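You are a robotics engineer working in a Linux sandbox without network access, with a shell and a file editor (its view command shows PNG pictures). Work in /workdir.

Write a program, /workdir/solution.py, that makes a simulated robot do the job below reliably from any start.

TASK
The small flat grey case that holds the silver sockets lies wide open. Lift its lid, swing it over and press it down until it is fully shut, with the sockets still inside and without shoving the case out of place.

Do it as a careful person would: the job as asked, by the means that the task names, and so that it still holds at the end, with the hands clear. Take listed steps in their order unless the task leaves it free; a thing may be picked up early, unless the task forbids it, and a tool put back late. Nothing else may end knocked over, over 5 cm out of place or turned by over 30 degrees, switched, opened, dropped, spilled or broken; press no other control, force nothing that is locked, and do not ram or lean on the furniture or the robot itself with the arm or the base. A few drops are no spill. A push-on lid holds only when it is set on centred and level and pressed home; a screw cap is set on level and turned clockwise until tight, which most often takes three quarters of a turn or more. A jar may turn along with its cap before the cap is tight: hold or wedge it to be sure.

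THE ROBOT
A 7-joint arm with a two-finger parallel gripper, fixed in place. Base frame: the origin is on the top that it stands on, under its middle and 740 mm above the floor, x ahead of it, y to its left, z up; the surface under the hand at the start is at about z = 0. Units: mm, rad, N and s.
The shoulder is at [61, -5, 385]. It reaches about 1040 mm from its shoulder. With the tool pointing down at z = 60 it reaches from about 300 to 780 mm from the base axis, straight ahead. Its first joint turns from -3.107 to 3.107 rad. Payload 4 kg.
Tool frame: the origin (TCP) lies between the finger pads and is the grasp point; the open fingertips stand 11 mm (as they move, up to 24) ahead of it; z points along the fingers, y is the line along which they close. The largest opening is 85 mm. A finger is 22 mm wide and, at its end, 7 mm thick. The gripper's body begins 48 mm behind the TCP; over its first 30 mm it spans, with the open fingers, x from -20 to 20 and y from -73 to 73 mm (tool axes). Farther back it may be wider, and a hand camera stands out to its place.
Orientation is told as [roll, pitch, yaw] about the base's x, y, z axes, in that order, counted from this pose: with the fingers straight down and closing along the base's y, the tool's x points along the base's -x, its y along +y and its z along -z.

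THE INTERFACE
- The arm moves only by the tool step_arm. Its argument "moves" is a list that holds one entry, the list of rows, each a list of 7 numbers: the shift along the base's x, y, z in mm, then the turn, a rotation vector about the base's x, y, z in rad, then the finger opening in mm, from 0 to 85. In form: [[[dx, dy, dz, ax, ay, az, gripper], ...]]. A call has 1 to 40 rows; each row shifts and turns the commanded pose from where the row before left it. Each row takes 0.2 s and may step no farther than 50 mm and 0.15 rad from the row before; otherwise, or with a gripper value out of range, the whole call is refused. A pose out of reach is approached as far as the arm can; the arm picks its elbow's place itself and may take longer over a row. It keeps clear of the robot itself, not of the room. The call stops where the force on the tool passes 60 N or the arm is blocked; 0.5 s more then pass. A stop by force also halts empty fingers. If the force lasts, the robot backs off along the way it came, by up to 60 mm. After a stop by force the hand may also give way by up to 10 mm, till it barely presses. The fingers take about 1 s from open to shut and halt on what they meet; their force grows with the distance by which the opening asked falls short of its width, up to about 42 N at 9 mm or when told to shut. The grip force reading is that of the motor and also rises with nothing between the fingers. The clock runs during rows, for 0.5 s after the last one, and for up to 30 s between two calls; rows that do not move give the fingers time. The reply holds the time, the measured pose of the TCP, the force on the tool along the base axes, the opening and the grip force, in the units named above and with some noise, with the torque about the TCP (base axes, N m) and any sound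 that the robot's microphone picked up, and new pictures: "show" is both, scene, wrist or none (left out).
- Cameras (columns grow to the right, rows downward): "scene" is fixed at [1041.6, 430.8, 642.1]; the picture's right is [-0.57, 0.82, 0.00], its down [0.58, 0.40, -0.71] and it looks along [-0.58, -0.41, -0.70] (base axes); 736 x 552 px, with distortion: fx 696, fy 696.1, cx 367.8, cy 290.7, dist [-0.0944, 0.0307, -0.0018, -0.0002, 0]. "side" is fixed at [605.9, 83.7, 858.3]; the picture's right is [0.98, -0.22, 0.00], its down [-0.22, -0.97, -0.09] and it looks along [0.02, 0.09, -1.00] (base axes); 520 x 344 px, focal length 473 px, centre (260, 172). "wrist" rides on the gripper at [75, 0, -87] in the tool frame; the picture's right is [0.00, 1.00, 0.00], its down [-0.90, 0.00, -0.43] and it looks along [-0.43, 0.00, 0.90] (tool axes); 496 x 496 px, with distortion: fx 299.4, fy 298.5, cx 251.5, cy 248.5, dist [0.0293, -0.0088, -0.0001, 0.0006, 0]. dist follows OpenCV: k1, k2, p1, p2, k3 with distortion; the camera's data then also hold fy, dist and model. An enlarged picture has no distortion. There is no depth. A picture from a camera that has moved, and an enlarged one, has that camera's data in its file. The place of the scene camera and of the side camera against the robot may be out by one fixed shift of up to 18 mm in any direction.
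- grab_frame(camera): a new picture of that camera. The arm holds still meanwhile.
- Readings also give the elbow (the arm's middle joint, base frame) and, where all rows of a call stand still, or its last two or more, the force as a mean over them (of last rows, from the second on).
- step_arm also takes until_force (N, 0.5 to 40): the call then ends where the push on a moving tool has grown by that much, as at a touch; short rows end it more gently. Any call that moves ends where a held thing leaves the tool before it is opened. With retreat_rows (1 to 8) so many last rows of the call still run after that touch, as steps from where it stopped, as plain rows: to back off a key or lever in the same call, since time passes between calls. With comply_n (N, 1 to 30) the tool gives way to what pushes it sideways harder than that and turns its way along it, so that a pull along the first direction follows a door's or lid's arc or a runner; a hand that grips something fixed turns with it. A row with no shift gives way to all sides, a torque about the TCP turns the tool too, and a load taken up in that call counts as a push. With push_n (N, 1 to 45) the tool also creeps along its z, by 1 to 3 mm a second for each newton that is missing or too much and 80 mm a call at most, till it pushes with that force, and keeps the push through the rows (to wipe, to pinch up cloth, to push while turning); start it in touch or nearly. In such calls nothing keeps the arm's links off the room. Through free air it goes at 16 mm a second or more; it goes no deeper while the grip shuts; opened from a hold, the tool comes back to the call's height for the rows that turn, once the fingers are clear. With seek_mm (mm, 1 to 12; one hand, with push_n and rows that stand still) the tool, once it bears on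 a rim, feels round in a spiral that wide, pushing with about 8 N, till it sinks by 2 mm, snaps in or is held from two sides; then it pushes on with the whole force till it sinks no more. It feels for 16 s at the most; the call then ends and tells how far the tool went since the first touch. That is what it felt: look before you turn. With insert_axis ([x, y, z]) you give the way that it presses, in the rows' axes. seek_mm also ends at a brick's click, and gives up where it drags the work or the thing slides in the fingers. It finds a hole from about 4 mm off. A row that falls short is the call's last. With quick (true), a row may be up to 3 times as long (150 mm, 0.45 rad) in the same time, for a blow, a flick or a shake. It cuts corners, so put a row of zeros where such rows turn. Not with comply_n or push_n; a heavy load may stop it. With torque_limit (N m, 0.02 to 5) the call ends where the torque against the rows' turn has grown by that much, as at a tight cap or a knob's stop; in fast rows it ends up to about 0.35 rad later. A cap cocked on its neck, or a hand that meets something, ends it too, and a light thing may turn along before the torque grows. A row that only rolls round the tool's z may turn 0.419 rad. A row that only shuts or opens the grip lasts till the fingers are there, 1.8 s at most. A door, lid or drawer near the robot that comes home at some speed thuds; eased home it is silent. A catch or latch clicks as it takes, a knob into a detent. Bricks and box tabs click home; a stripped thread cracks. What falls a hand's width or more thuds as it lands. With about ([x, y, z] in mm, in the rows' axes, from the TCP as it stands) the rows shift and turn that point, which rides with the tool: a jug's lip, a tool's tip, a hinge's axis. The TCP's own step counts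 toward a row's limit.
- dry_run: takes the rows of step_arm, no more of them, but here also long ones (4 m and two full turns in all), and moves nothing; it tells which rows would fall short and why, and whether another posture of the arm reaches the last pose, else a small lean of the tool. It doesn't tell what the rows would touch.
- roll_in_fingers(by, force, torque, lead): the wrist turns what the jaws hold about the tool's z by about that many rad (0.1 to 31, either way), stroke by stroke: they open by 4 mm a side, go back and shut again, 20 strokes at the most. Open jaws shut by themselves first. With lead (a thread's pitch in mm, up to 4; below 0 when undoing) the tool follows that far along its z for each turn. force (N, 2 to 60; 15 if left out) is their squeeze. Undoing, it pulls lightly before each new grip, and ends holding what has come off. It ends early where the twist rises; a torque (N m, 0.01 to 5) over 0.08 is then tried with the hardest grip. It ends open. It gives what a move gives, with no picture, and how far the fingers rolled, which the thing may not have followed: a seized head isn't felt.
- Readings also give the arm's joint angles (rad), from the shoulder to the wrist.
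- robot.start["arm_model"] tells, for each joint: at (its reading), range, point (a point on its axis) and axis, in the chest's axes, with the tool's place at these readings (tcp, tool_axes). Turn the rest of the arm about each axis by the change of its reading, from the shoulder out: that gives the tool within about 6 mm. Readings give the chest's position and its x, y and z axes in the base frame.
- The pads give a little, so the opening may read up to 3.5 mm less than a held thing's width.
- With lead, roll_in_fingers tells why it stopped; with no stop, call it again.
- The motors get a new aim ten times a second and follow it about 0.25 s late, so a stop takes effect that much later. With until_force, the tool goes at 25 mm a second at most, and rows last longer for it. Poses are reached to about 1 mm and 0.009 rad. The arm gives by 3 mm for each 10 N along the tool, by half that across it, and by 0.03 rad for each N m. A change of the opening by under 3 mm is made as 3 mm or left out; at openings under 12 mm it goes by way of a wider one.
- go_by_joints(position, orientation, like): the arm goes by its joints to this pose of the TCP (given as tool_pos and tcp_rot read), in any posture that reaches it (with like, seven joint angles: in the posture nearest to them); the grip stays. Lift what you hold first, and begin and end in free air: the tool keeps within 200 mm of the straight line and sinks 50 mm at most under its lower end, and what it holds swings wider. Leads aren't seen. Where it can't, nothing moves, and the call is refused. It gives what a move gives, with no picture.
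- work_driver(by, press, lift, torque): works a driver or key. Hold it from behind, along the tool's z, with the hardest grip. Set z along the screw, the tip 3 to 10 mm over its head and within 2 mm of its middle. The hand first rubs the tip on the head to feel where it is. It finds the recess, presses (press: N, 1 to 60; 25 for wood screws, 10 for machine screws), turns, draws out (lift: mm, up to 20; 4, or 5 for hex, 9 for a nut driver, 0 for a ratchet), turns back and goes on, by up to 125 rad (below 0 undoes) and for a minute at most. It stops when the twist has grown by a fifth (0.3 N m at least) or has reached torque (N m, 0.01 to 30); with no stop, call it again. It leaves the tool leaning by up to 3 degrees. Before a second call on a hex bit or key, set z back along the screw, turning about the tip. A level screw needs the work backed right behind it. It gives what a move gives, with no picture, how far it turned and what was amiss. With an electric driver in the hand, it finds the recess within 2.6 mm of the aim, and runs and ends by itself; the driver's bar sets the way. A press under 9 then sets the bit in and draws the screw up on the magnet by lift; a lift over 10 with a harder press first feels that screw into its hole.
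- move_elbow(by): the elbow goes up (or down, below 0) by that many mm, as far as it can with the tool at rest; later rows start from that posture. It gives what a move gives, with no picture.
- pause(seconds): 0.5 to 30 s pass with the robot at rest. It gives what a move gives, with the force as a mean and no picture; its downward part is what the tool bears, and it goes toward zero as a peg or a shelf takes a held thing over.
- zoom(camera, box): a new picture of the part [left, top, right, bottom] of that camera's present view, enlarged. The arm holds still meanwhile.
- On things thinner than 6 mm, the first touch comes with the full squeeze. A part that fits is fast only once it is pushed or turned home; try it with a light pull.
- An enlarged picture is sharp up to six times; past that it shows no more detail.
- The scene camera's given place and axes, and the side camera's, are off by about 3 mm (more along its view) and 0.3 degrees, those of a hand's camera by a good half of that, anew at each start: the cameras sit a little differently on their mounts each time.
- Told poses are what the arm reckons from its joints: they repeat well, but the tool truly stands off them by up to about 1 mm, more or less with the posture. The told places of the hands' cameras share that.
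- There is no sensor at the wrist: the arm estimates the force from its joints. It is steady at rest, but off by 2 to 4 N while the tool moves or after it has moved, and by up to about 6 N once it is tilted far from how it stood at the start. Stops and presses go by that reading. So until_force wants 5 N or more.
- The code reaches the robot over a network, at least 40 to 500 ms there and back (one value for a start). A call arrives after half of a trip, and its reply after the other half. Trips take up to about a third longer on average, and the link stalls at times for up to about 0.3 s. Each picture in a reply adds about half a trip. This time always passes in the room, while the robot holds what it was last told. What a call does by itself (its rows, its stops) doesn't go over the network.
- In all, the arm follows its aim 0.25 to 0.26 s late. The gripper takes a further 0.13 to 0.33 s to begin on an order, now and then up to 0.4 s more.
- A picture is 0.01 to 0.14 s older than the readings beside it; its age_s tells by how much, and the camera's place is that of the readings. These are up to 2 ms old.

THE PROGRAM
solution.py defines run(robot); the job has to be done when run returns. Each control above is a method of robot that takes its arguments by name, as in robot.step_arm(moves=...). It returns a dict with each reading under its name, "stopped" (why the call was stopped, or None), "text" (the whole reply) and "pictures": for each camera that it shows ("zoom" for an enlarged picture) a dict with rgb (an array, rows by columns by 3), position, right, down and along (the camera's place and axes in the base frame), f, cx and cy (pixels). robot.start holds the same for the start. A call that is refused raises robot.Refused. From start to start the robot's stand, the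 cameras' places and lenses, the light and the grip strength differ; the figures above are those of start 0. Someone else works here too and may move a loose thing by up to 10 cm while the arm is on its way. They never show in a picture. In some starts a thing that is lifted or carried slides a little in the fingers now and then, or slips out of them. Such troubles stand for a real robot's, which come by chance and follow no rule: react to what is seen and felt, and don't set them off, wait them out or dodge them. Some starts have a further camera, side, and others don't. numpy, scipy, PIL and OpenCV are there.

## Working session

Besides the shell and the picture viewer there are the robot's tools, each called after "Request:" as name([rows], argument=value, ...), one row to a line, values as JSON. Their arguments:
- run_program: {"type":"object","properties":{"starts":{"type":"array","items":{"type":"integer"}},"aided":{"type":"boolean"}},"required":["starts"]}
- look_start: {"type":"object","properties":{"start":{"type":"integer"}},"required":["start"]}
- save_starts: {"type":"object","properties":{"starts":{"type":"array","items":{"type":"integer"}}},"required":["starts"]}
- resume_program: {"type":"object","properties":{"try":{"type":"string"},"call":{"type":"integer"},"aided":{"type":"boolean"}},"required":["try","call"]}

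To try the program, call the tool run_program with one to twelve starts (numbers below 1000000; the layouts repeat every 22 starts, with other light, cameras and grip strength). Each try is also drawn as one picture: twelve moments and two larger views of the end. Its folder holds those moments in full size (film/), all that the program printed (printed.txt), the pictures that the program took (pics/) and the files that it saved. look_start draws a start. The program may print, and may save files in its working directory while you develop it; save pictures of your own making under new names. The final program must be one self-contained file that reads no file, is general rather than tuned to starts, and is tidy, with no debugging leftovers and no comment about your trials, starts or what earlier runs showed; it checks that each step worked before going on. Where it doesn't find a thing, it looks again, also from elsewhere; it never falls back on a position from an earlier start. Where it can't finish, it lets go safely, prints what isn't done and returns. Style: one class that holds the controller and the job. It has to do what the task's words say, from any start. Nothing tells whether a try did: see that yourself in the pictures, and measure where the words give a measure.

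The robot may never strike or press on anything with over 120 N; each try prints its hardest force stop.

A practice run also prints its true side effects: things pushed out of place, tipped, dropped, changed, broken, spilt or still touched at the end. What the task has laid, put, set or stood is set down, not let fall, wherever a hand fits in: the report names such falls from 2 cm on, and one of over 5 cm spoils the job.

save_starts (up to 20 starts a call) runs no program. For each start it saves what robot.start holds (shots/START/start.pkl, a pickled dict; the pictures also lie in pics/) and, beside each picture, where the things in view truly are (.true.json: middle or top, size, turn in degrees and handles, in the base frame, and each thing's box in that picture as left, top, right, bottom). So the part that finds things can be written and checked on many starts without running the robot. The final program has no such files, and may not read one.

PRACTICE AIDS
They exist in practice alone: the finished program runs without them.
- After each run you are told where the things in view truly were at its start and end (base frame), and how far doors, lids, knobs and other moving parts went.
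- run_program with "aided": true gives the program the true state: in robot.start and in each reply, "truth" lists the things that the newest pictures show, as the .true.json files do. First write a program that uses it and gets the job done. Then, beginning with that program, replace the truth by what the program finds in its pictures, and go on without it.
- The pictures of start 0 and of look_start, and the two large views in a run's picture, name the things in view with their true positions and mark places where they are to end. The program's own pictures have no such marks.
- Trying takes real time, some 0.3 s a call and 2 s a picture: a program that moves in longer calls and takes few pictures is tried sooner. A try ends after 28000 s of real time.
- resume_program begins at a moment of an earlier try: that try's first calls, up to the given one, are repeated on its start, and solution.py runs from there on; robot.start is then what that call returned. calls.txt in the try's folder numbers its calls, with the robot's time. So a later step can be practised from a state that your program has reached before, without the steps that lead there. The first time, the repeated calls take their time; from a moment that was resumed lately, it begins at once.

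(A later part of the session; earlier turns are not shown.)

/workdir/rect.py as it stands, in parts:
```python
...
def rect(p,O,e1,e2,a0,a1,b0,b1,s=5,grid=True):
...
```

Request:
run_program(starts=[8,9,10,12,13], aided=true)

```text
start 8: the program ran to its end; ended at 36 s after 20 calls; force stops 0; side effects: none; picture: runs/006_start8/film.png
truly, at the start (base frame, mm): socket case lid middle [666.0, 159.0, 12.0], turned to 165.0 degrees (shut 0.0, open 165.0); socket case catch middle [627.0, 150.0, 37.0], turned to -0.0 degrees (shut 0.0, open 25.0); 8 mm socket middle [733.0, 130.0, 11.0], turned -90.0 degrees; 11 mm socket middle [733.0, 154.0, 11.0], turned -90.0 degrees; 13 mm socket middle [733.0, 178.0, 11.0], turned -90.0 degrees; 10 mm socket middle [764.0, 130.0, 11.0], turned 90.0 degrees; socket case middle [750.0, 170.0, 6.0], turned 90.0 degrees; 12 mm socket middle [764.0, 154.0, 11.0], turned 90.0 degrees; 14 mm socket middle [764.0, 178.0, 12.0], turned 90.0 degrees; multimeter dial middle [340.0, 286.0, 39.0], turned to -60.0 degrees (shut -60.0, open 60.0); multimeter middle [340.0, 300.0, 17.0], turned 0.0 degrees; 3 mm hex key middle [809.0, 267.0, 17.0], turned 16.0 degrees; 2.5 mm hex key middle [815.0, 267.0, 17.0], turned 16.0 degrees; 6 mm hex key middle [800.0, 278.0, 12.0], turned 16.0 degrees; 2.2 mm hex key middle [819.0, 267.0, 17.0], turned 16.0 degrees; 2 mm hex key middle [822.0, 267.0, 17.0], turned 16.0 degrees
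truly, at the end (base frame, mm): socket case lid middle [749.0, 159.0, 22.0], turned to -0.0 degrees (shut 0.0, open 165.0); 8 mm socket middle [735.0, 131.0, 11.0], turned -90.0 degrees; 11 mm socket middle [735.0, 155.0, 11.0], turned -90.0 degrees; 13 mm socket middle [735.0, 180.0, 12.0], turned -90.0 degrees; socket case middle [752.0, 170.0, 6.0], turned 90.0 degrees; 10 mm socket middle [765.0, 131.0, 11.0], turned 90.0 degrees; 12 mm socket middle [766.0, 155.0, 11.0], turned 90.0 degrees; 14 mm socket middle [766.0, 176.0, 12.0], turned 90.0 degrees; 3 mm hex key middle [809.0, 267.0, 17.0], turned 16.0 degrees; 2.5 mm hex key middle [815.0, 267.0, 17.0], turned 16.0 degrees; 6 mm hex key middle [800.0, 278.0, 12.0], turned 16.0 degrees; 2.2 mm hex key middle [819.0, 267.0, 17.0], turned 16.0 degrees; 5 mm hex key middle [809.0, 278.0, 12.0], turned 16.0 degrees; 2 mm hex key middle [822.0, 267.0, 17.0], turned 16.0 degrees; hex key holder middle [803.0, 280.0, 9.0], turned 16.0 degrees; 1.5 mm hex key middle [826.0, 268.0, 17.0], turned 16.0 degrees
truly, parts that move: socket case lid turns from 0 (shut) to 165 (open) degrees: 165 at the start, -0 to 165 on the way, -0 at the end; socket case catch turns from 0 (shut) to 25 (open) degrees: -0 at the start, -0 to -0 on the way, -0 at the end; multimeter dial turns from -60 (shut) to 60 (open) degrees: -60 at the start, -60 to -60 on the way, -60 at the end
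[0.438, 0.541, 0.182, 1.847, 0.096, 0.347, 1.187] [0.759, 1.147, 0.436, 2.073, -0.126, -0.691, 0.99] [] press [775.9 152.1  24.2] [0.8, 0.2, 0.3] ['heard: click'] stopped in row 23: the force on the tool changed by as much as was asked; the commanded pose now lies on the row's line, as far along as the tool got

start 9: the program ran to its end; ended at 44 s after 20 calls; force stops 0; side effects: none; picture: runs/006_start9/film.png
truly, at the start (base frame, mm): socket case lid middle [716.0, 159.0, 12.0], turned to 165.0 degrees (shut 0.0, open 165.0); multimeter dial middle [390.0, 286.0, 39.0], turned to -60.0 degrees (shut -60.0, open 60.0); multimeter middle [390.0, 300.0, 17.0], turned 0.0 degrees; nine-volt battery middle [250.0, 300.0, 24.0], turned 14.0 degrees; nine-volt battery middle [200.0, 310.0, 24.0], turned -21.0 degrees; socket case catch middle [677.0, 150.0, 37.0], turned to -0.0 degrees (shut 0.0, open 25.0); 10 A cartridge fuse middle [480.0, 430.0, 5.0], turned 22.0 degrees; old nail middle [216.0, 409.0, 34.0], turned -5.0 degrees; old nail middle [163.0, 433.0, 34.0], turned -5.0 degrees; 16 A cartridge fuse middle [470.0, 490.0, 5.0], turned -9.0 degrees
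truly, at the end (base frame, mm): socket case lid middle [800.0, 159.0, 22.0], turned to -0.0 degrees (shut 0.0, open 165.0); 8 mm socket middle [785.0, 131.0, 11.0], turned -90.0 degrees; 11 mm socket middle [785.0, 155.0, 11.0], turned -90.0 degrees; 13 mm socket middle [785.0, 181.0, 12.0], turned -90.0 degrees; socket case middle [802.0, 171.0, 6.0], turned 90.0 degrees; 10 mm socket middle [816.0, 131.0, 11.0], turned 90.0 degrees; 12 mm socket middle [816.0, 155.0, 11.0], turned 90.0 degrees; 14 mm socket middle [816.0, 176.0, 12.0], turned 90.0 degrees; socket case catch middle [844.0, 150.0, 9.0], turned to -0.0 degrees (shut 0.0, open 25.0); 3 mm hex key middle [859.0, 267.0, 17.0], turned 16.0 degrees; 6 mm hex key middle [850.0, 278.0, 12.0], turned 16.0 degrees; 2.5 mm hex key middle [865.0, 267.0, 17.0], turned 16.0 degrees; 2.2 mm hex key middle [869.0, 267.0, 17.0], turned 16.0 degrees; 5 mm hex key middle [859.0, 278.0, 12.0], turned 16.0 degrees; 2 mm hex key middle [872.0, 267.0, 17.0], turned 16.0 degrees; hex key holder middle [853.0, 280.0, 9.0], turned 16.0 degrees
truly, parts that move: socket case lid turns from 0 (shut) to 165 (open) degrees: 165 at the start, -0 to 165 on the way, -0 at the end; multimeter dial turns from -60 (shut) to 60 (open) degrees: -60 at the start, -60 to -60 on the way, -60 at the end; socket case catch turns from 0 (shut) to 25 (open) degrees: -0 at the start, -0 to -0 on the way, -0 at the end
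[0.476, 0.632, 0.305, 1.681, -0.154, 0.431, 1.431] [0.618, 1.126, 0.332, 1.92, -0.178, -0.576, 1.175] [] press [826.9 152.3  24.9] [-5.2, 1.4, 14.0] ['heard: click'] None

start 10: the program ran to its end; ended at 41 s after 20 calls; force stops 0; side effects: none; picture: runs/006_start10/film.png
truly, at the start (base frame, mm): socket case lid middle [616.0, 159.0, 12.0], turned to 165.0 degrees (shut 0.0, open 165.0)
truly, at the end (base frame, mm): socket case lid middle [700.0, 159.0, 22.0], turned to -0.0 degrees (shut 0.0, open 165.0); 8 mm socket middle [685.0, 131.0, 11.0], turned -91.0 degrees; 11 mm socket middle [685.0, 155.0, 11.0], turned -91.0 degrees; 13 mm socket middle [685.0, 180.0, 12.0], turned -91.0 degrees; socket case middle [702.0, 170.0, 6.0], turned 89.0 degrees; 10 mm socket middle [716.0, 130.0, 11.0], turned 89.0 degrees; 12 mm socket middle [716.0, 154.0, 11.0], turned 89.0 degrees; 14 mm socket middle [716.0, 176.0, 12.0], turned 90.0 degrees; socket case catch middle [744.0, 150.0, 9.0], turned to -0.0 degrees (shut 0.0, open 25.0); 3 mm hex key middle [759.0, 267.0, 17.0], turned 16.0 degrees; 6 mm hex key middle [750.0, 278.0, 12.0], turned 16.0 degrees; 2.5 mm hex key middle [765.0, 267.0, 17.0], turned 16.0 degrees; 2.2 mm hex key middle [769.0, 267.0, 17.0], turned 16.0 degrees; 5 mm hex key middle [759.0, 278.0, 12.0], turned 16.0 degrees; 2 mm hex key middle [772.0, 267.0, 17.0], turned 16.0 degrees; hex key holder middle [753.0, 280.0, 9.0], turned 16.0 degrees
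truly, parts that move: socket case lid turns from 0 (shut) to 165 (open) degrees: 165 at the start, -0 to 165 on the way, -0 at the end; socket case catch turns from 0 (shut) to 25 (open) degrees: -0 at the start, -0 to -0 on the way, -0 at the end
[-0.049, 0.534, -0.548, 1.981, 1.045, 0.492, 0.297] [0.239, 1.157, -0.342, 2.189, 2.585, 1.089, -1.333] [] press [725.8 152.7  23.4] [-4.1, -0.6, 13.7] ['heard: click'] None

start 12: the program ran to its end; ended at 34 s after 20 calls; force stops 0; side effects: none; picture: runs/006_start12/film.png
truly, at the start (base frame, mm): socket case lid middle [716.0, 159.0, 12.0], turned to 165.0 degrees (shut 0.0, open 165.0); multimeter dial middle [390.0, 286.0, 39.0], turned to -60.0 degrees (shut -60.0, open 60.0); multimeter middle [390.0, 300.0, 17.0], turned 0.0 degrees; 10 A cartridge fuse middle [480.0, 430.0, 5.0], turned 22.0 degrees; nine-volt battery middle [250.0, 300.0, 24.0], turned 14.0 degrees; 16 A cartridge fuse middle [470.0, 490.0, 5.0], turned -9.0 degrees; nine-volt battery middle [200.0, 310.0, 24.0], turned -21.0 degrees; socket case catch middle [677.0, 150.0, 37.0], turned to -0.0 degrees (shut 0.0, open 25.0); junction box cover middle [310.0, 620.0, 41.0], turned 9.0 degrees; junction box middle [310.0, 620.0, 20.0], turned 9.0 degrees; pine batten middle [100.0, 430.0, 15.0], turned -5.0 degrees; 13 mm socket middle [783.0, 178.0, 11.0], turned -90.0 degrees
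truly, at the end (base frame, mm): socket case lid middle [799.0, 159.0, 22.0], turned to -0.0 degrees (shut 0.0, open 165.0); 8 mm socket middle [784.0, 130.0, 11.0], turned -90.0 degrees; 11 mm socket middle [785.0, 154.0, 11.0], turned -90.0 degrees; 13 mm socket middle [785.0, 180.0, 12.0], turned -90.0 degrees; socket case middle [801.0, 170.0, 6.0], turned 90.0 degrees; 10 mm socket middle [815.0, 130.0, 11.0], turned 90.0 degrees; 12 mm socket middle [815.0, 154.0, 11.0], turned 90.0 degrees; 14 mm socket middle [816.0, 176.0, 12.0], turned 90.0 degrees; socket case catch middle [843.0, 150.0, 9.0], turned to -0.0 degrees (shut 0.0, open 25.0); 3 mm hex key middle [859.0, 267.0, 17.0], turned 16.0 degrees; 6 mm hex key middle [850.0, 278.0, 12.0], turned 16.0 degrees; 2.5 mm hex key middle [865.0, 267.0, 17.0], turned 16.0 degrees; 2.2 mm hex key middle [869.0, 267.0, 17.0], turned 16.0 degrees; 5 mm hex key middle [859.0, 278.0, 12.0], turned 16.0 degrees; 2 mm hex key middle [872.0, 267.0, 17.0], turned 16.0 degrees; hex key holder middle [853.0, 280.0, 9.0], turned 16.0 degrees
truly, parts that move: socket case lid turns from 0 (shut) to 165 (open) degrees: 165 at the start, -0 to 165 on the way, -0 at the end; multimeter dial turns from -60 (shut) to 60 (open) degrees: -60 at the start, -60 to -60 on the way, -60 at the end; socket case catch turns from 0 (shut) to 25 (open) degrees: -0 at the start, -0 to -0 on the way, -0 at the end
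[0.63, 0.67, 0.559, 1.684, -0.518, 0.483, 1.738] [0.463, 1.103, 0.098, 1.916, -0.393, -0.644, 1.525] [] press [825.9 152.6  24. ] [-2.2, -1.8, 11.3] ['heard: click'] None

start 13: the program ran to its end; ended at 50 s after 20 calls; force stops 0; side effects: none; picture: runs/006_start13/film.png
truly, at the start (base frame, mm): socket case lid middle [616.0, 159.0, 12.0], turned to 165.0 degrees (shut 0.0, open 165.0); socket case catch middle [577.0, 150.0, 37.0], turned to -0.0 degrees (shut 0.0, open 25.0); 8 mm socket middle [683.0, 130.0, 11.0], turned -90.0 degrees; 10 mm socket middle [714.0, 130.0, 11.0], turned 90.0 degrees; 11 mm socket middle [683.0, 154.0, 11.0], turned -90.0 degrees
truly, at the end (base frame, mm): socket case lid middle [699.0, 159.0, 22.0], turned to -0.0 degrees (shut 0.0, open 165.0); 8 mm socket middle [685.0, 131.0, 11.0], turned -90.0 degrees; 11 mm socket middle [685.0, 155.0, 11.0], turned -90.0 degrees; 13 mm socket middle [685.0, 180.0, 12.0], turned -90.0 degrees; socket case middle [701.0, 170.0, 6.0], turned 90.0 degrees; 10 mm socket middle [716.0, 130.0, 11.0], turned 90.0 degrees; 12 mm socket middle [716.0, 154.0, 11.0], turned 90.0 degrees; 14 mm socket middle [716.0, 178.0, 12.0], turned 90.0 degrees; socket case catch middle [743.0, 150.0, 9.0], turned to -0.0 degrees (shut 0.0, open 25.0); 3 mm hex key middle [759.0, 267.0, 17.0], turned 16.0 degrees; 6 mm hex key middle [750.0, 278.0, 12.0], turned 16.0 degrees; 2.5 mm hex key middle [765.0, 267.0, 17.0], turned 16.0 degrees; 2.2 mm hex key middle [769.0, 267.0, 17.0], turned 16.0 degrees; 5 mm hex key middle [759.0, 278.0, 12.0], turned 16.0 degrees; 2 mm hex key middle [772.0, 267.0, 17.0], turned 16.0 degrees; hex key holder middle [753.0, 280.0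, 9.0], turned 16.0 degrees
truly, parts that move: socket case lid turns from 0 (shut) to 165 (open) degrees: 165 at the start, -0 to 165 on the way, -0 at the end; socket case catch turns from 0 (shut) to 25 (open) degrees: -0 at the start, -0 to -0 on the way, -0 at the end
[-0.054, 0.536, -0.564, 1.981, 1.063, 0.506, 0.274] [0.23, 1.159, -0.347, 2.189, 2.588, 1.089, -1.318] [] press [726.1 151.6  24.1] [-3.4, -1.2, 11.5] ['heard: click'] None
```

```bash
cd /workdir; python3 -c "
import pickle,cv2,numpy as np
d=pickle.load(open('runs/006_start9/dry.pkl','rb')); print({k:v for k,v in d.items() if k!='truth'})
d=pickle.load(open('runs/006_start9/press.pkl','rb')); print({k:v for k,v in d.items() if k not in('truth','text')})
D=pickle.load(open('runs/006_start9/data.pkl','rb'))
ims=[]
for tag,p,l,c,k in D:
    im=cv2.resize(p['rgb'][:,:,::-1],(380,380),interpolation=cv2.INTER_AREA); cv2.putText(im,tag+' %s'%l['now'],(5,20),0,0.6,(0,255,255),2); ims.append(im)
cv2.imwrite('pics/m.png',np.vstack([np.hstack(ims[:4]),np.hstack(ims[4:])]))
"; cut -c1-40 runs/006_start13/calls.txt | tr '\n' ';'
```

```text
{'stopped': None, 'text': 'would fall short: row 2 (row 2: joint 4 at its end (1 is at the shoulder); short by 610.0 mm and 0.0 rad; no clear posture reaches the last pose from here)', 'would fall short': 'row 2 (row 2: joint 4 at its end (1 is at the shoulder); short by 610.0 mm and 0.0 rad; no clear posture reaches the last pose from here)', 'pictures': {}}
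{'stopped': None, 'time': 32.3, 'tool_pos': [814.9, 152.3, 46.8], 'tcp_rot': [0.794, 0.005, -1.573], 'force': [-5.2, 1.4, 14.0], 'moment': [-0.28, -0.07, 0.01], 'opening': 0.0, 'gripper_force': 20.7, 'joint angles': [0.454, 1.229, 0.323, 1.4, -0.08, -0.208, 1.192], 'elbow': [419.0, 169.0, 524.1], "joints allow a turn about the tool's z of": [6.283, -4.363], 'chest position': [-0.2, 0.0, 384.8], 'chest axes': [[1.0, 0.0, 0.0003], [0.0, 1.0, 0.0001], [-0.0003, -0.0001, 1.0]], 'heard': 'click', 'pictures': {}}
1 8.8 s go_by_joints;2 9.3 s grab_frame;3 9.9 s dry_run;4 13.0 s step_arm;5 13.4 s grab_frame;6 17.1 s step_arm;7 17.5 s grab_frame;8 22.0 s step_arm;9 22.5 s grab_frame;10 27.7 s step_arm;11 29.7 s step_arm;12 30.1 s grab_frame;13 33.0 s step_arm;14 38.6 s step_arm;15 41.7 s step_arm;16 42.1 s grab_frame;17 45.4 s step_arm;18 45.9 s grab_frame;19 49.3 s step_arm;20 49.7 s grab_frame;
```

View /workdir/pics/m.png

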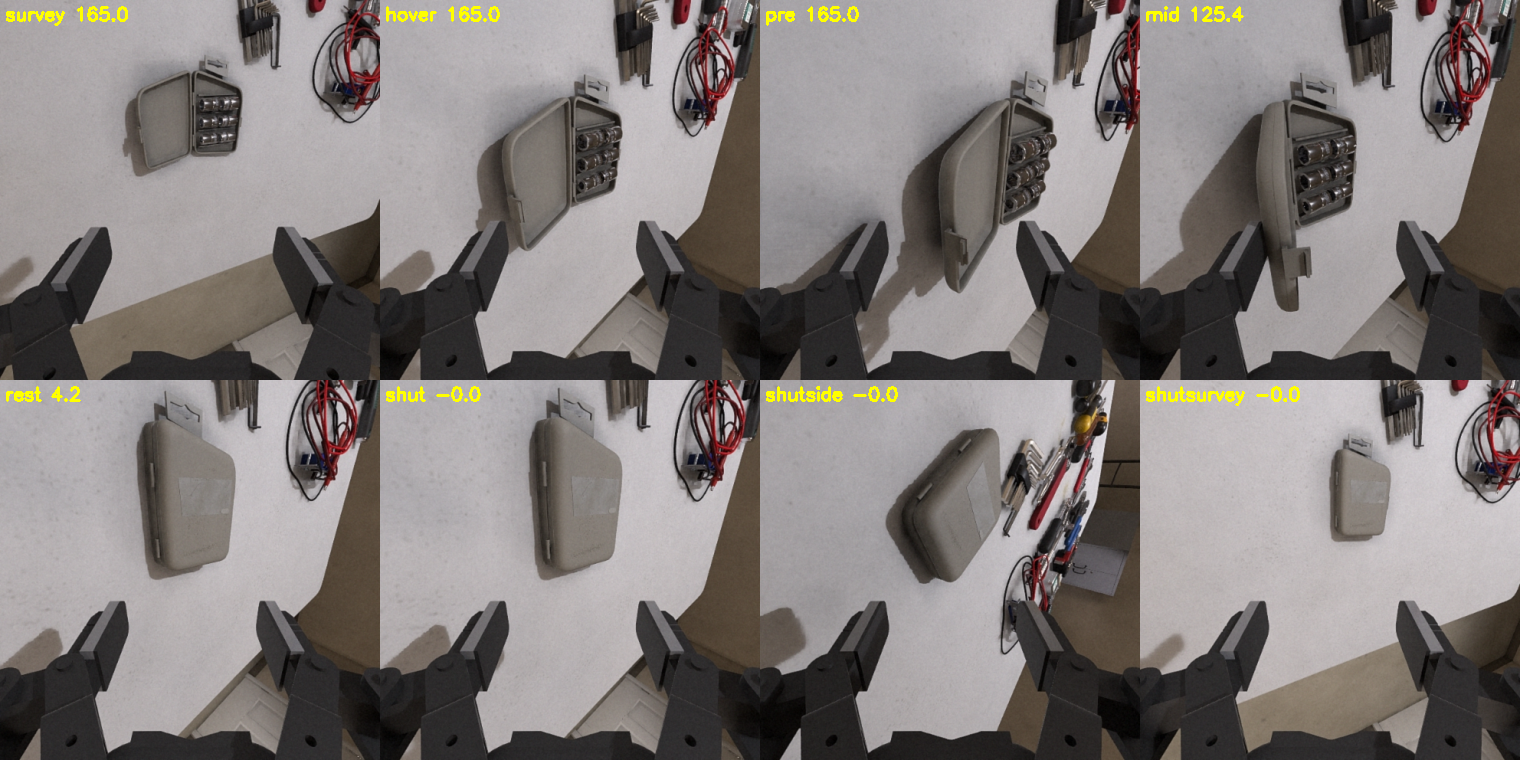

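```bash
cd /workdir; cat > vis.py <<'EOF'
import cv2
import numpy as np

HINGE_Z = 12.0
OUTLINE = np.array([(2.5, -35), (1.5, -20), (1, 20), (1.3, 60), (2.8, 68), (7.5, 71), (19.5, 68), (41.5, 61.6),
                    (65.5, 54), (74.5, 49), (80, 40), (81.7, 28), (81.5, 0), (80.9, -30), (79, -43), (73.5, -48),
                    (51.5, -46.4), (11.5, -43), (5.5, -41)])
TRAY_PROFILE = np.array([(-1, 0), (-7, 0.5), (-10.5, 2.5), (-12, 6)])
LID_PROFILE = np.array([(0, 0), (7, 0.5), (10.5, 2.5), (12, 6)])
WALL = 2.0
TAB = np.array([(17.5, 73, -2), (17.5, 89, -2), (53.5, 83, -2), (53.5, 63, -2)])

class V:
    @staticmethod
    def project(pic, pts):
        d = pts - np.asarray(pic["position"])
        depth = np.maximum(d @ pic["along"], 1.0)
        x, y = d @ pic["right"] / depth, d @ pic["down"] / depth
        if pic.get("dist") is not None:
            k1, k2, p1, p2, k3 = pic["dist"]
            x, y = np.clip(x, -1.5, 1.5), np.clip(y, -1.5, 1.5)
            r2 = x * x + y * y
            gain = 1 + r2 * (k1 + r2 * (k2 + r2 * k3))
            x, y = (x * gain + 2 * p1 * x * y + p2 * (r2 + 2 * x * x),
                    y * gain + 2 * p2 * x * y + p1 * (r2 + 2 * y * y))
        return np.stack([pic["f"] * x + pic["cx"], pic.get("fy", pic["f"]) * y + pic["cy"]], -1).astype(np.float32)

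    @staticmethod
    def place(pose, pts, on_lid):
        x, y, z, yaw, angle = (np.asarray(pose)[..., k, None] for k in range(5))
        a, b, h = pts.T
        cos, sin = np.where(on_lid, np.cos(angle), 1.0), np.where(on_lid, np.sin(angle), 0.0)
        a, h = a * cos - h * sin, a * sin + h * cos
        return np.stack([x + a * np.cos(yaw) - b * np.sin(yaw), y + a * np.sin(yaw) + b * np.cos(yaw), z + h], -1)

    @staticmethod
    def ring(height, inset):
        along = np.roll(OUTLINE, -1, 0) - OUTLINE
        along /= np.linalg.norm(along, axis=1, keepdims=True)
        along += np.roll(along, 1, 0)
        along /= np.linalg.norm(along, axis=1, keepdims=True)
        flat = OUTLINE + inset * along[:, ::-1] * (1, -1)
        return np.column_stack([flat, np.full(len(flat), height)])

    @staticmethod
    def sample(line, spacing):
        run = np.r_[0, np.cumsum(np.linalg.norm(np.diff(line, axis=0), axis=1))]
        at = np.arange(spacing / 2, run[-1] - 1, spacing)
        return np.array([[np.interp(at + s, run, c) for c in line.T] for s in (0, 1)]).transpose(2, 0, 1)

    def edges(self, pic, pose, spacing):
        eye = np.asarray(pic["position"]) - pose[:3]
        bearing = np.arctan2(eye[2], eye[:2] @ (np.cos(pose[3]), np.sin(pose[3]))) % (2 * np.pi)
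        lines, hulls = [], []
        for on_lid, profile in enumerate((TRAY_PROFILE, LID_PROFILE)):
            shell = np.vstack([self.ring(*p) for p in profile])
            pixels = self.project(pic, self.place(pose, shell, on_lid))
            hull = cv2.convexHull(pixels, returnPoints=False).ravel()
            hulls.append(pixels[hull])
            lines.append((shell[np.r_[hull, hull[0]]], on_lid))
            if bearing < pose[4]:
                rim = self.ring(profile[0, 0], WALL)
                lines.append((np.vstack([rim, rim[:1]]), on_lid))
        lines.append((TAB, 0))
        lid_in_front = bearing > pose[4] / 2
        pairs, flags = [], []
        for line, on_lid in lines:
            pair = self.sample(line, spacing)
            if on_lid != lid_in_front:
                pixels = self.project(pic, self.place(pose, pair[:, 0], on_lid))
                pair = pair[[cv2.pointPolygonTest(hulls[1 - on_lid], tuple(p), False) < 0 for p in pixels]]
            pairs.append(pair)
            flags += [on_lid] * len(pair)
        return np.concatenate(pairs), np.array(flags, bool)

    @staticmethod
    def edge_field(rgb):
        img = cv2.GaussianBlur(np.log(rgb.astype(np.float32) + 20), (0, 0), 0.8)
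        gx, gy = cv2.Sobel(img, -1, 1, 0) / 8, cv2.Sobel(img, -1, 0, 1) / 8
        xx, yy, xy = (gx * gx).mean(2), (gy * gy).mean(2), (gx * gy).mean(2)
        energy = xx + yy
        norm = energy + cv2.GaussianBlur(energy, (0, 0), 2.5) + 0.012 ** 2
        return np.dstack([xx - yy, 2 * xy]) / norm[..., None]

    @staticmethod
    def doubled_normals(step):
        turn = 2 * np.arctan2(step[..., 1], step[..., 0])
        return -np.stack([np.cos(turn), np.sin(turn)], -1)

    def scorer(self, pic, field, pose, spacing=4.0):
        pairs, on_lid = self.edges(pic, pose, spacing)
        ends = [self.project(pic, self.place(pose, pairs[:, k], on_lid)) for k in (0, 1)]
        normals = self.doubled_normals(ends[1] - ends[0])
        def score(poses):
            pixels = self.project(pic, self.place(poses, pairs[:, 0], on_lid))
            return (cv2.remap(field, pixels, None, cv2.INTER_LINEAR) * normals).sum(2).mean(1)
        return score

    def refine(self, pic, field, pose, spread):
        rng = np.random.default_rng(0)
        pose, spread = np.array(pose, float), np.array(spread, float)
        px_per_mm = pic["f"] / np.linalg.norm(pose[:3] - pic["position"])
        for blur, scale in ((3.0, 1.0), (1.5, 0.5), (0.0, 0.25)):
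            soft = cv2.GaussianBlur(field, (0, 0), blur * px_per_mm) if blur else field
            score = self.scorer(pic, soft, pose)
            cov = np.diag((spread * scale) ** 2)
            for _ in range(5):
                tries = rng.multivariate_normal(pose, cov, 160)
                tries[0] = pose
                best = tries[np.argsort(-score(tries))[:16]]
                cov = (best - pose).T @ (best - pose) / len(best) + 0.1 * cov
                pose = best.mean(0)
        return pose, float(self.scorer(pic, field, pose)(pose[None])[0])

    def draw(self, pic, pose, zoom=2, size=None):
        pairs, on_lid = self.edges(pic, pose, 3.0)
        px = self.project(pic, self.place(pose, pairs[:, 0], on_lid))
        im = cv2.resize(np.ascontiguousarray(pic['rgb'][:, :, ::-1]), None, fx=zoom, fy=zoom, interpolation=cv2.INTER_CUBIC)
        for p, l in zip((px + .5) * zoom - .5, on_lid):
            cv2.circle(im, (int(round(p[0])), int(round(p[1]))), 1, (0, 0, 255) if l else (0, 255, 0), -1)
        if size:
            c = ((px.min(0) + px.max(0)) / 2 * zoom)
            im = cv2.getRectSubPix(im, size, (float(c[0]), float(c[1])))
        return im
EOF
cat > data.py <<'EOF'
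import pickle,glob,numpy as np
def load():
    out=[]
    for f in sorted(glob.glob('runs/006_start*/data.pkl')):
        for tag,p,l,c,k in pickle.load(open(f,'rb')):
            out.append((f.split('/')[1],tag,p,np.array([l['pivot'][0],l['pivot'][1]-12,12,0,np.radians(l['now'])])))
    return out
EOF
cat > t1.py <<'EOF'
from vis import *; from data import load; import time,sys
v=V(); ims=[]; res={}
for run,tag,p,T in load():
    F=v.edge_field(p['rgb'])
    pose,s=v.refine(p,F,T,[4,4,2,.04,.04])
    d=pose-T; d[3:]=np.degrees(d[3:]); res.setdefault(tag,[]).append([*d,s])
    if run.endswith('9'): ims.append(v.draw(p,pose,2,(390,520)))
np.set_printoptions(precision=2,suppress=True)
for t,r in res.items(): print(t,np.mean(r,0),np.std(r,0))
cv2.imwrite('pics/m.png',np.vstack([np.hstack(ims[:4]),np.hstack(ims[4:])]))
EOF
time python3 t1.py
```

```text
survey [ 5.17 -1.06 -8.84 -0.12  6.18  0.4 ] [1.55 1.4  2.18 0.14 1.33 0.01]
hover [ 2.06 -1.19 -1.75  0.16  2.4   0.43] [1.76 1.51 1.24 0.61 1.12 0.01]
pre [ 0.99 -0.54 -1.3   0.21  1.17  0.38] [1.57 1.54 1.58 0.32 0.6  0.  ]
mid [ 2.46 -1.38 -3.3  -1.43 -0.29  0.4 ] [2.08 1.18 1.68 0.2  0.04 0.01]
rest [ 8.55 -0.9  -2.93 -1.51 -1.74  0.42] [4.93 0.95 3.35 0.22 5.69 0.04]
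shut [ 1.94 -0.13 -2.68 -1.69  1.88  0.45] [5.23 1.08 2.39 0.4  4.54 0.02]
shutside [11.28  9.95 -3.61 -1.86 -1.8   0.42] [8.94 7.   2.2  1.   4.96 0.01]
shutsurvey [10.87 -0.97 -6.4  -1.51 -5.83  0.48] [1.2  2.1  2.56 1.02 0.65 0.01]
real	0m3.915s
user	0m3.493s
sys	0m0.185s
```

View /workdir/pics/m.png

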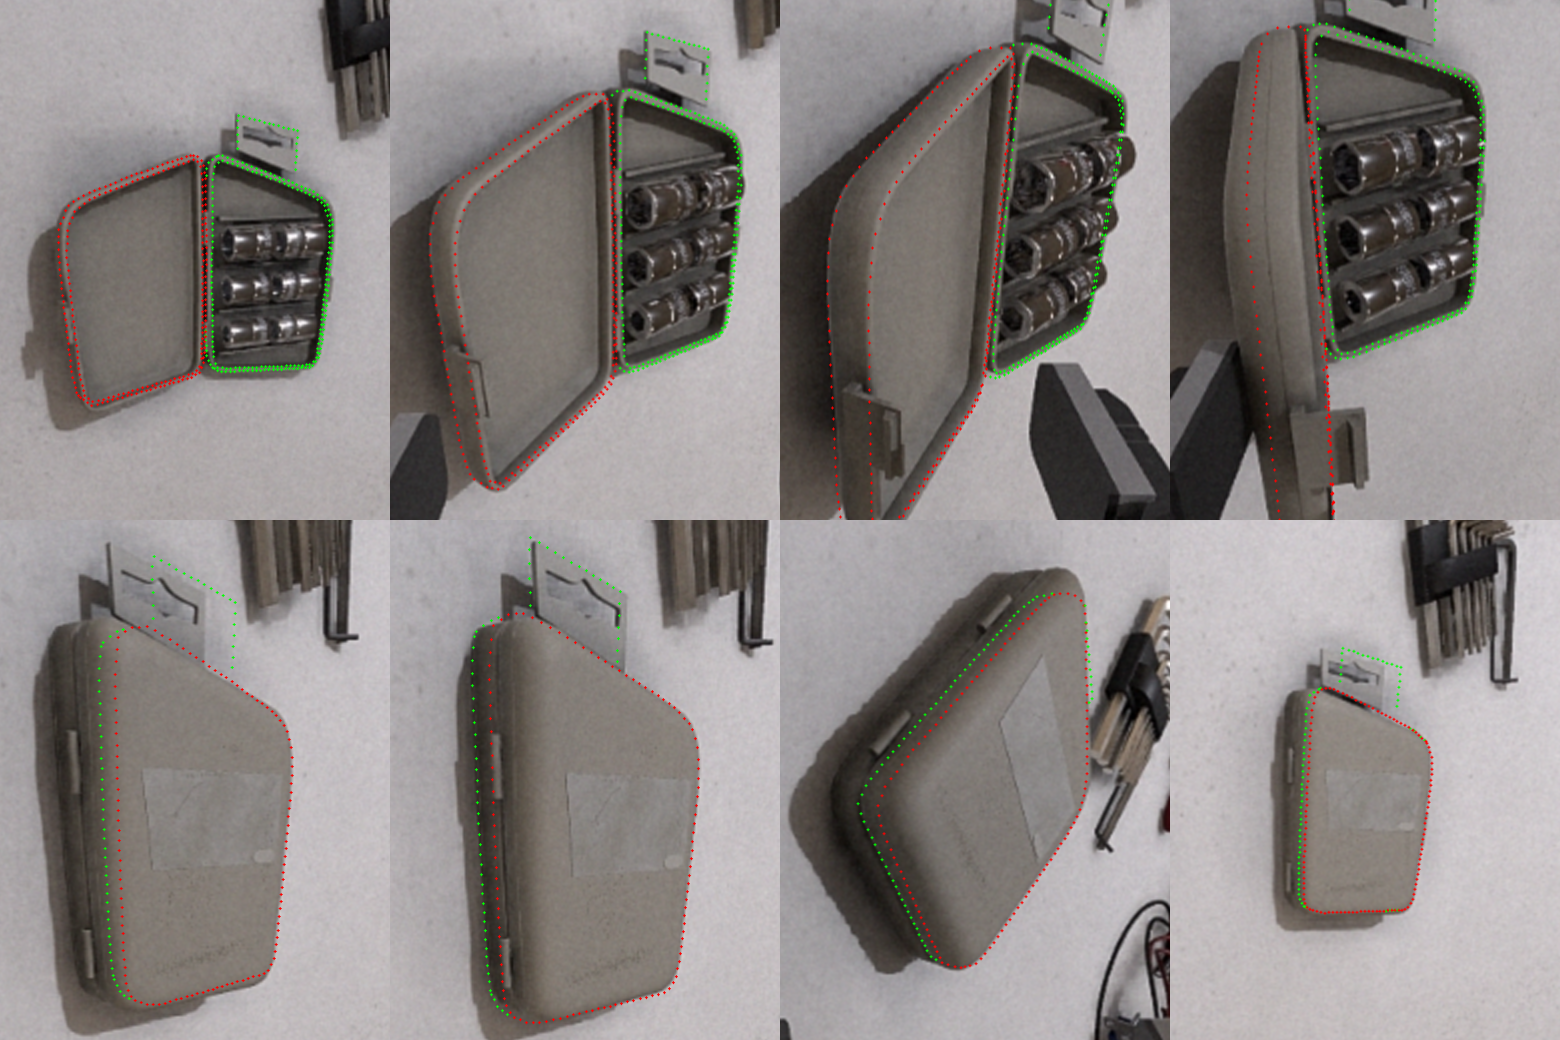

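```bash
cd /workdir; python3 - <<'EOF'
from rect import *; from data import load
D=load(); ims=[]
for run,tag,p,T in D:
    if tag=='shutsurvey' and run[-2:] in('t8','12'):
        ims.append(rect(p,[T[0],T[1],25],[1,0,0],[0,1,0],-25,95,-60,100,4))
for run,tag,p,T in D:
    if tag=='shut' and run[-2:] in('t8','12'):
        ims.append(rect(p,[T[0],T[1],25 if run[-1]=='8' else 12],[1,0,0],[0,1,0],-25,95,-60,100,4))
cv2.imwrite('pics/m.png',np.vstack([np.hstack(ims[:2]),np.hstack(ims[2:])]))
EOF
```

```text
(no output)
```

View /workdir/pics/m.png

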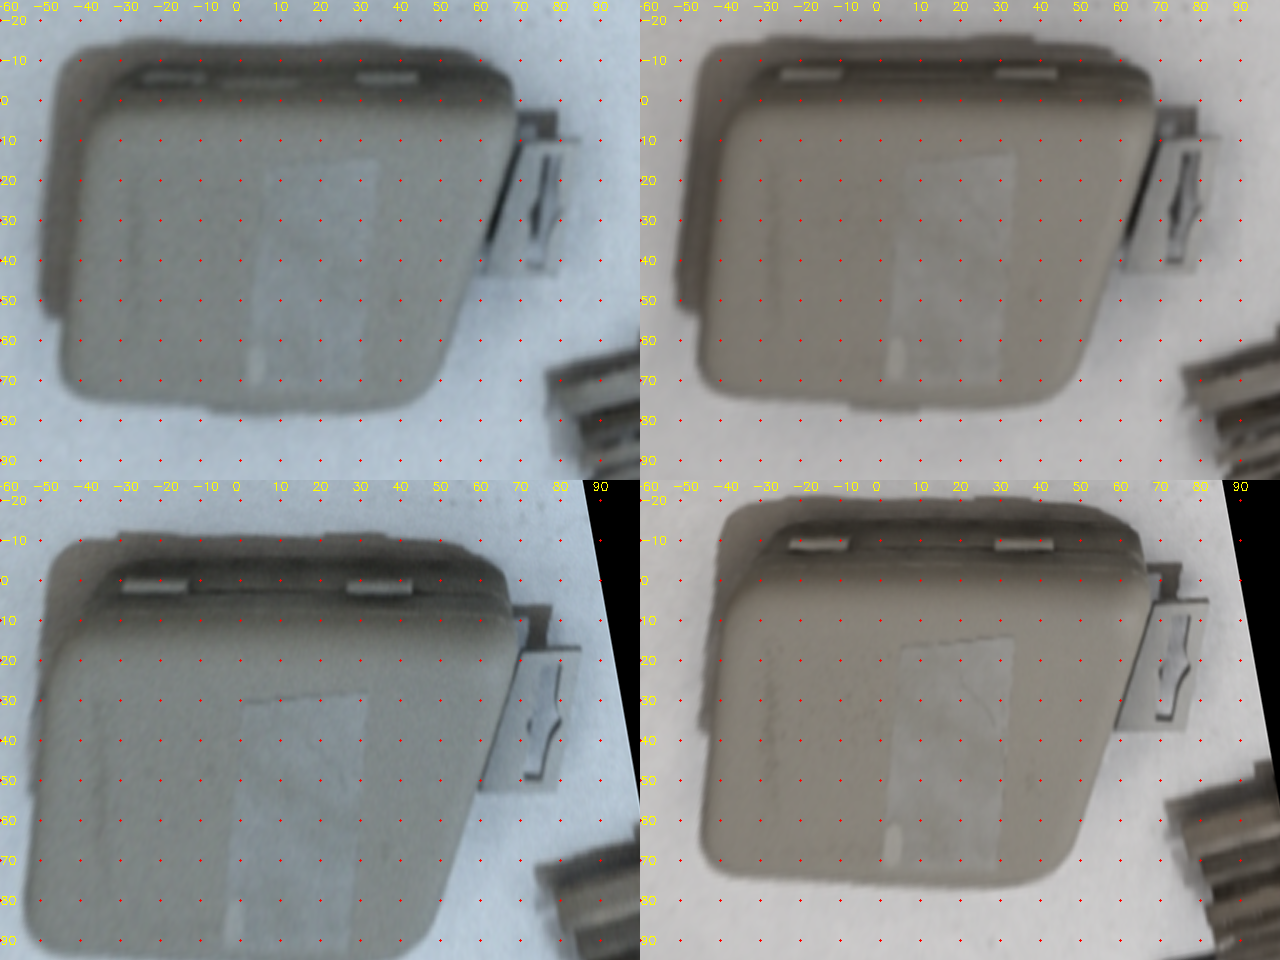

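```bash
cd /workdir; python3 - <<'EOF'
s=open('vis.py').read()
a=s.index("    @staticmethod\n    def ring"); b=s.index("    @staticmethod\n    def sample")
s=s[:a]+'''    @staticmethod
    def ring(height, inset):
        middle, half = np.array((41.0, 8.0)), np.array((40.0, 54.0))
        flat = middle + (OUTLINE - middle) * (1 - inset / half)
        return np.column_stack([flat, np.full(len(flat), height)])

'''+s[b:]
a=s.index("    def edges"); b=s.index("    @staticmethod\n    def edge_field")
s=s[:a]+'''    def silhouette(self, pic, pose, solid, on_lid):
        pixels = self.project(pic, self.place(pose, solid, on_lid))
        hull = cv2.convexHull(pixels, returnPoints=False).ravel()
        return solid[np.r_[hull, hull[0]]], pixels[hull]

    def edges(self, pic, pose, spacing):
        eye = np.asarray(pic["position"]) - pose[:3]
        bearing = np.arctan2(eye[2], eye[:2] @ (np.cos(pose[3]), np.sin(pose[3])))
        lines, covers = [(TAB, 0), (SLOT, 0)], []
        for on_lid, profile in enumerate((TRAY_PROFILE, LID_PROFILE)):
            line, cover = self.silhouette(pic, pose, np.vstack([self.ring(*p) for p in profile]), on_lid)
            lines.append((line, on_lid))
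            covers.append(cover)
            if bearing < pose[4]:
                rim = self.ring(profile[0, 0], WALL[0])
                lines.append((np.vstack([rim, rim[:1]]), on_lid))
        lid_in_front = bearing > pose[4] / 2
        pairs, flags = [], []
        for line, on_lid in lines:
            pair = self.sample(line, spacing)
            if on_lid != lid_in_front:
                pixels = self.project(pic, self.place(pose, pair[:, 0], on_lid))
                pair = pair[[cv2.pointPolygonTest(covers[1 - on_lid], tuple(p), False) < 0 for p in pixels]]
            pairs.append(pair)
            flags += [on_lid] * len(pair)
        turn = np.linspace(0, 2 * np.pi, 12, endpoint=False)
        for ends in KNUCKLES:
            barrel = np.array([(KR[1]+KR[0] * np.cos(t), b, KR[2]+KR[0] * np.sin(t)) for t in turn for b in ends])
            pairs.append(self.sample(self.silhouette(pic, pose, barrel, 0)[0], spacing / 2))
            flags += [0] * len(pairs[-1])
        return np.concatenate(pairs), np.array(flags, bool)

'''+s[b:]
s=s.replace("WALL = 2.0","WALL = np.array([2.0])\nKNUCKLES=np.array([(-28.5,-12),(29,45.5)])\nKR=np.array([1.6,0,0])\nSLOT=np.array([(21,79,-2),(21,83.5,-2),(50.5,78.5,-2),(50.5,74.5,-2),(21,79,-2)])")
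s=s.replace("LID_PROFILE = np.array([(0, 0), (7, 0.5), (10.5, 2.5), (12, 6)])","LID_PROFILE = np.array([(0, 0), (6, 0.5), (9.5, 2.5), (11.5, 8), (13.5, 25)])")
open('vis.py','w').write(s)
EOF
cat > calib.py <<'EOF'
import vis,cv2,numpy as np,pickle,time
from data import load
from scipy.spatial.transform import Rotation as Rot
v=vis.V(); D=load()
runs=sorted({d[0] for d in D})
F0=[v.edge_field(d[2]['rgb']) for d in D]
cam={r:np.zeros(6) for r in runs}
# case offsets per run before lift / after swing / after press (x,y,yaw) and mid angle
off={r:np.zeros(10) for r in runs}
def setup(i):
    run,tag,p,T=D[i]; c=cam[run]; o=off[run]
    A=np.array([p['right'],p['down'],p['along']]); q=dict(p)
    q['position']=p['position']+c[:3]@A
    q['right'],q['down'],q['along']=Rot.from_rotvec(c[3:]*0.002).as_matrix()@A
    T=T.copy()
    k={'mid':0,'rest':3}.get(tag,6 if tag.startswith('shut') else None)
    if k is not None: T[[0,1,3]]+=o[k:k+3]*[1,1,0.017]
    return q,T
def sc(i):
    q,T=setup(i); return float(v.scorer(q,F[i],T,2.5)(T[None])[0])
def total(idx): return sum(sc(i) for i in idx)
def search(arr,k,step,f,cur):
    old=arr.flat[k]
    for s in (step,-step):
        arr.flat[k]=old+s; n=f()
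        if n>cur: return n
    arr.flat[k]=old; return cur
shape=[vis.OUTLINE,vis.TRAY_PROFILE,vis.LID_PROFILE,vis.WALL,vis.TAB,vis.SLOT,vis.KNUCKLES,vis.KR]
allidx=range(len(D))
for blur,step,doshape in [(2,1,0),(2,1,0),(1.5,.5,0),(1.5,.6,1),(1,.5,1),(1,.4,1),(.6,.3,1),(0,.3,1),(0,.2,1),(0,.2,1)]:
    F=[cv2.GaussianBlur(f,(0,0),blur) if blur else f for f in F0]
    for r in runs:
        idx=[i for i in allidx if D[i][0]==r]
        f=lambda: total(idx)-0.002*(cam[r]**2).sum()-0.01*(off[r]**2).sum()
        cur=f()
        for rep in range(2):
            for k in range(6): cur=search(cam[r],k,step,f,cur)
            for k in range(9): cur=search(off[r],k,step*.6,f,cur)
    if doshape:
        f=lambda: total(allidx); cur=f()
        for arr in shape:
            for k in range(arr.size):
                if arr is vis.TRAY_PROFILE and k in(1,6): continue
                cur=search(arr,k,step,f,cur)
    print(blur,total(allidx)/len(D),flush=True)
np.set_printoptions(precision=1,suppress=True)
pickle.dump((shape,cam,off),open('calib.pkl','wb'))
for a in shape: print(np.round(a,1).tolist())
for r in runs: print(cam[r],off[r])
ims=[]
for i in allidx:
    if D[i][0].endswith('12'): q,T=setup(i); ims.append(v.draw(q,T,2,(390,520)))
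cv2.imwrite('pics/m.png',np.vstack([np.hstack(ims[:4]),np.hstack(ims[4:])]))
EOF
time python3 calib.py
```

```text
2 0.264423194527626
2 0.2653019305318594
1.5 0.2810691621154547
1.5 0.3089358650147915
1 0.3458837367594242
1 0.35520837232470515
0.6 0.39616289399564264
0 0.4260566011071205
0 0.42908464521169665
0 0.43128915354609487
[[3.8, -34.5], [3.3, -18.1], [2.6, 20.7], [3.0, 60.8], [3.3, 69.5], [8.6, 71.0], [18.6, 66.8], [39.4, 60.9], [66.6, 54.0], [75.7, 49.6], [81.5, 41.3], [83.1, 29.2], [82.1, -0.2], [80.6, -29.4], [79.0, -43.6], [72.3, -48.0], [52.8, -45.1], [14.0, -41.2], [6.4, -39.2]]
[[-1.0, 0.0], [-7.8, -0.1], [-10.1, 2.1], [-12.0, 5.5]]
[[0.6, 1.4], [5.8, 0.3], [10.8, 2.1], [10.9, 8.0], [14.2, 25.3]]
[2.0]
[[18.2, 73.6, -2.0], [17.5, 89.0, -2.4], [53.5, 82.1, -1.6], [53.8, 63.5, -1.5]]
[[21.8, 79.6, -2.6], [22.6, 83.4, -1.9], [50.5, 78.9, -1.7], [50.2, 73.3, -2.1], [22.4, 77.9, -2.2]]
[[-26.6, -12.9], [29.5, 44.1]]
[0.0, -1.6, -1.0]
[ 1.   1.   0.5  1.  -2.3 -1.3] [-0.4 -0.7 -0.4  0.5  0.  -0.7  1.6  0.  -0.3  0. ]
[-1.  -1.  -3.9  2.4 -0.5 -0.3] [ 0.2 -0.4 -0.2  0.7 -0.4 -0.4  0.2 -0.1 -0.5  0. ]
[ 0.  -1.5  0.  -0.7 -1.3  0.4] [-0.3 -0.1 -0.2  0.2  0.2 -0.3 -0.1 -0.7 -0.4  0. ]
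[ 0.5 -1.  -3.   0.8  0.2 -1.1] [ 0.5 -0.3 -0.5  0.8  0.  -0.6  1.3  0.2 -0.5  0. ]
[-0.7  0.3  1.8 -1.3 -1.1 -0.3] [-0.5 -1.  -0.1  0.  -0.3 -0.4  0.3  0.3 -0.5  0. ]
real	2m10.430s
user	2m8.763s
sys	0m0.512s
```

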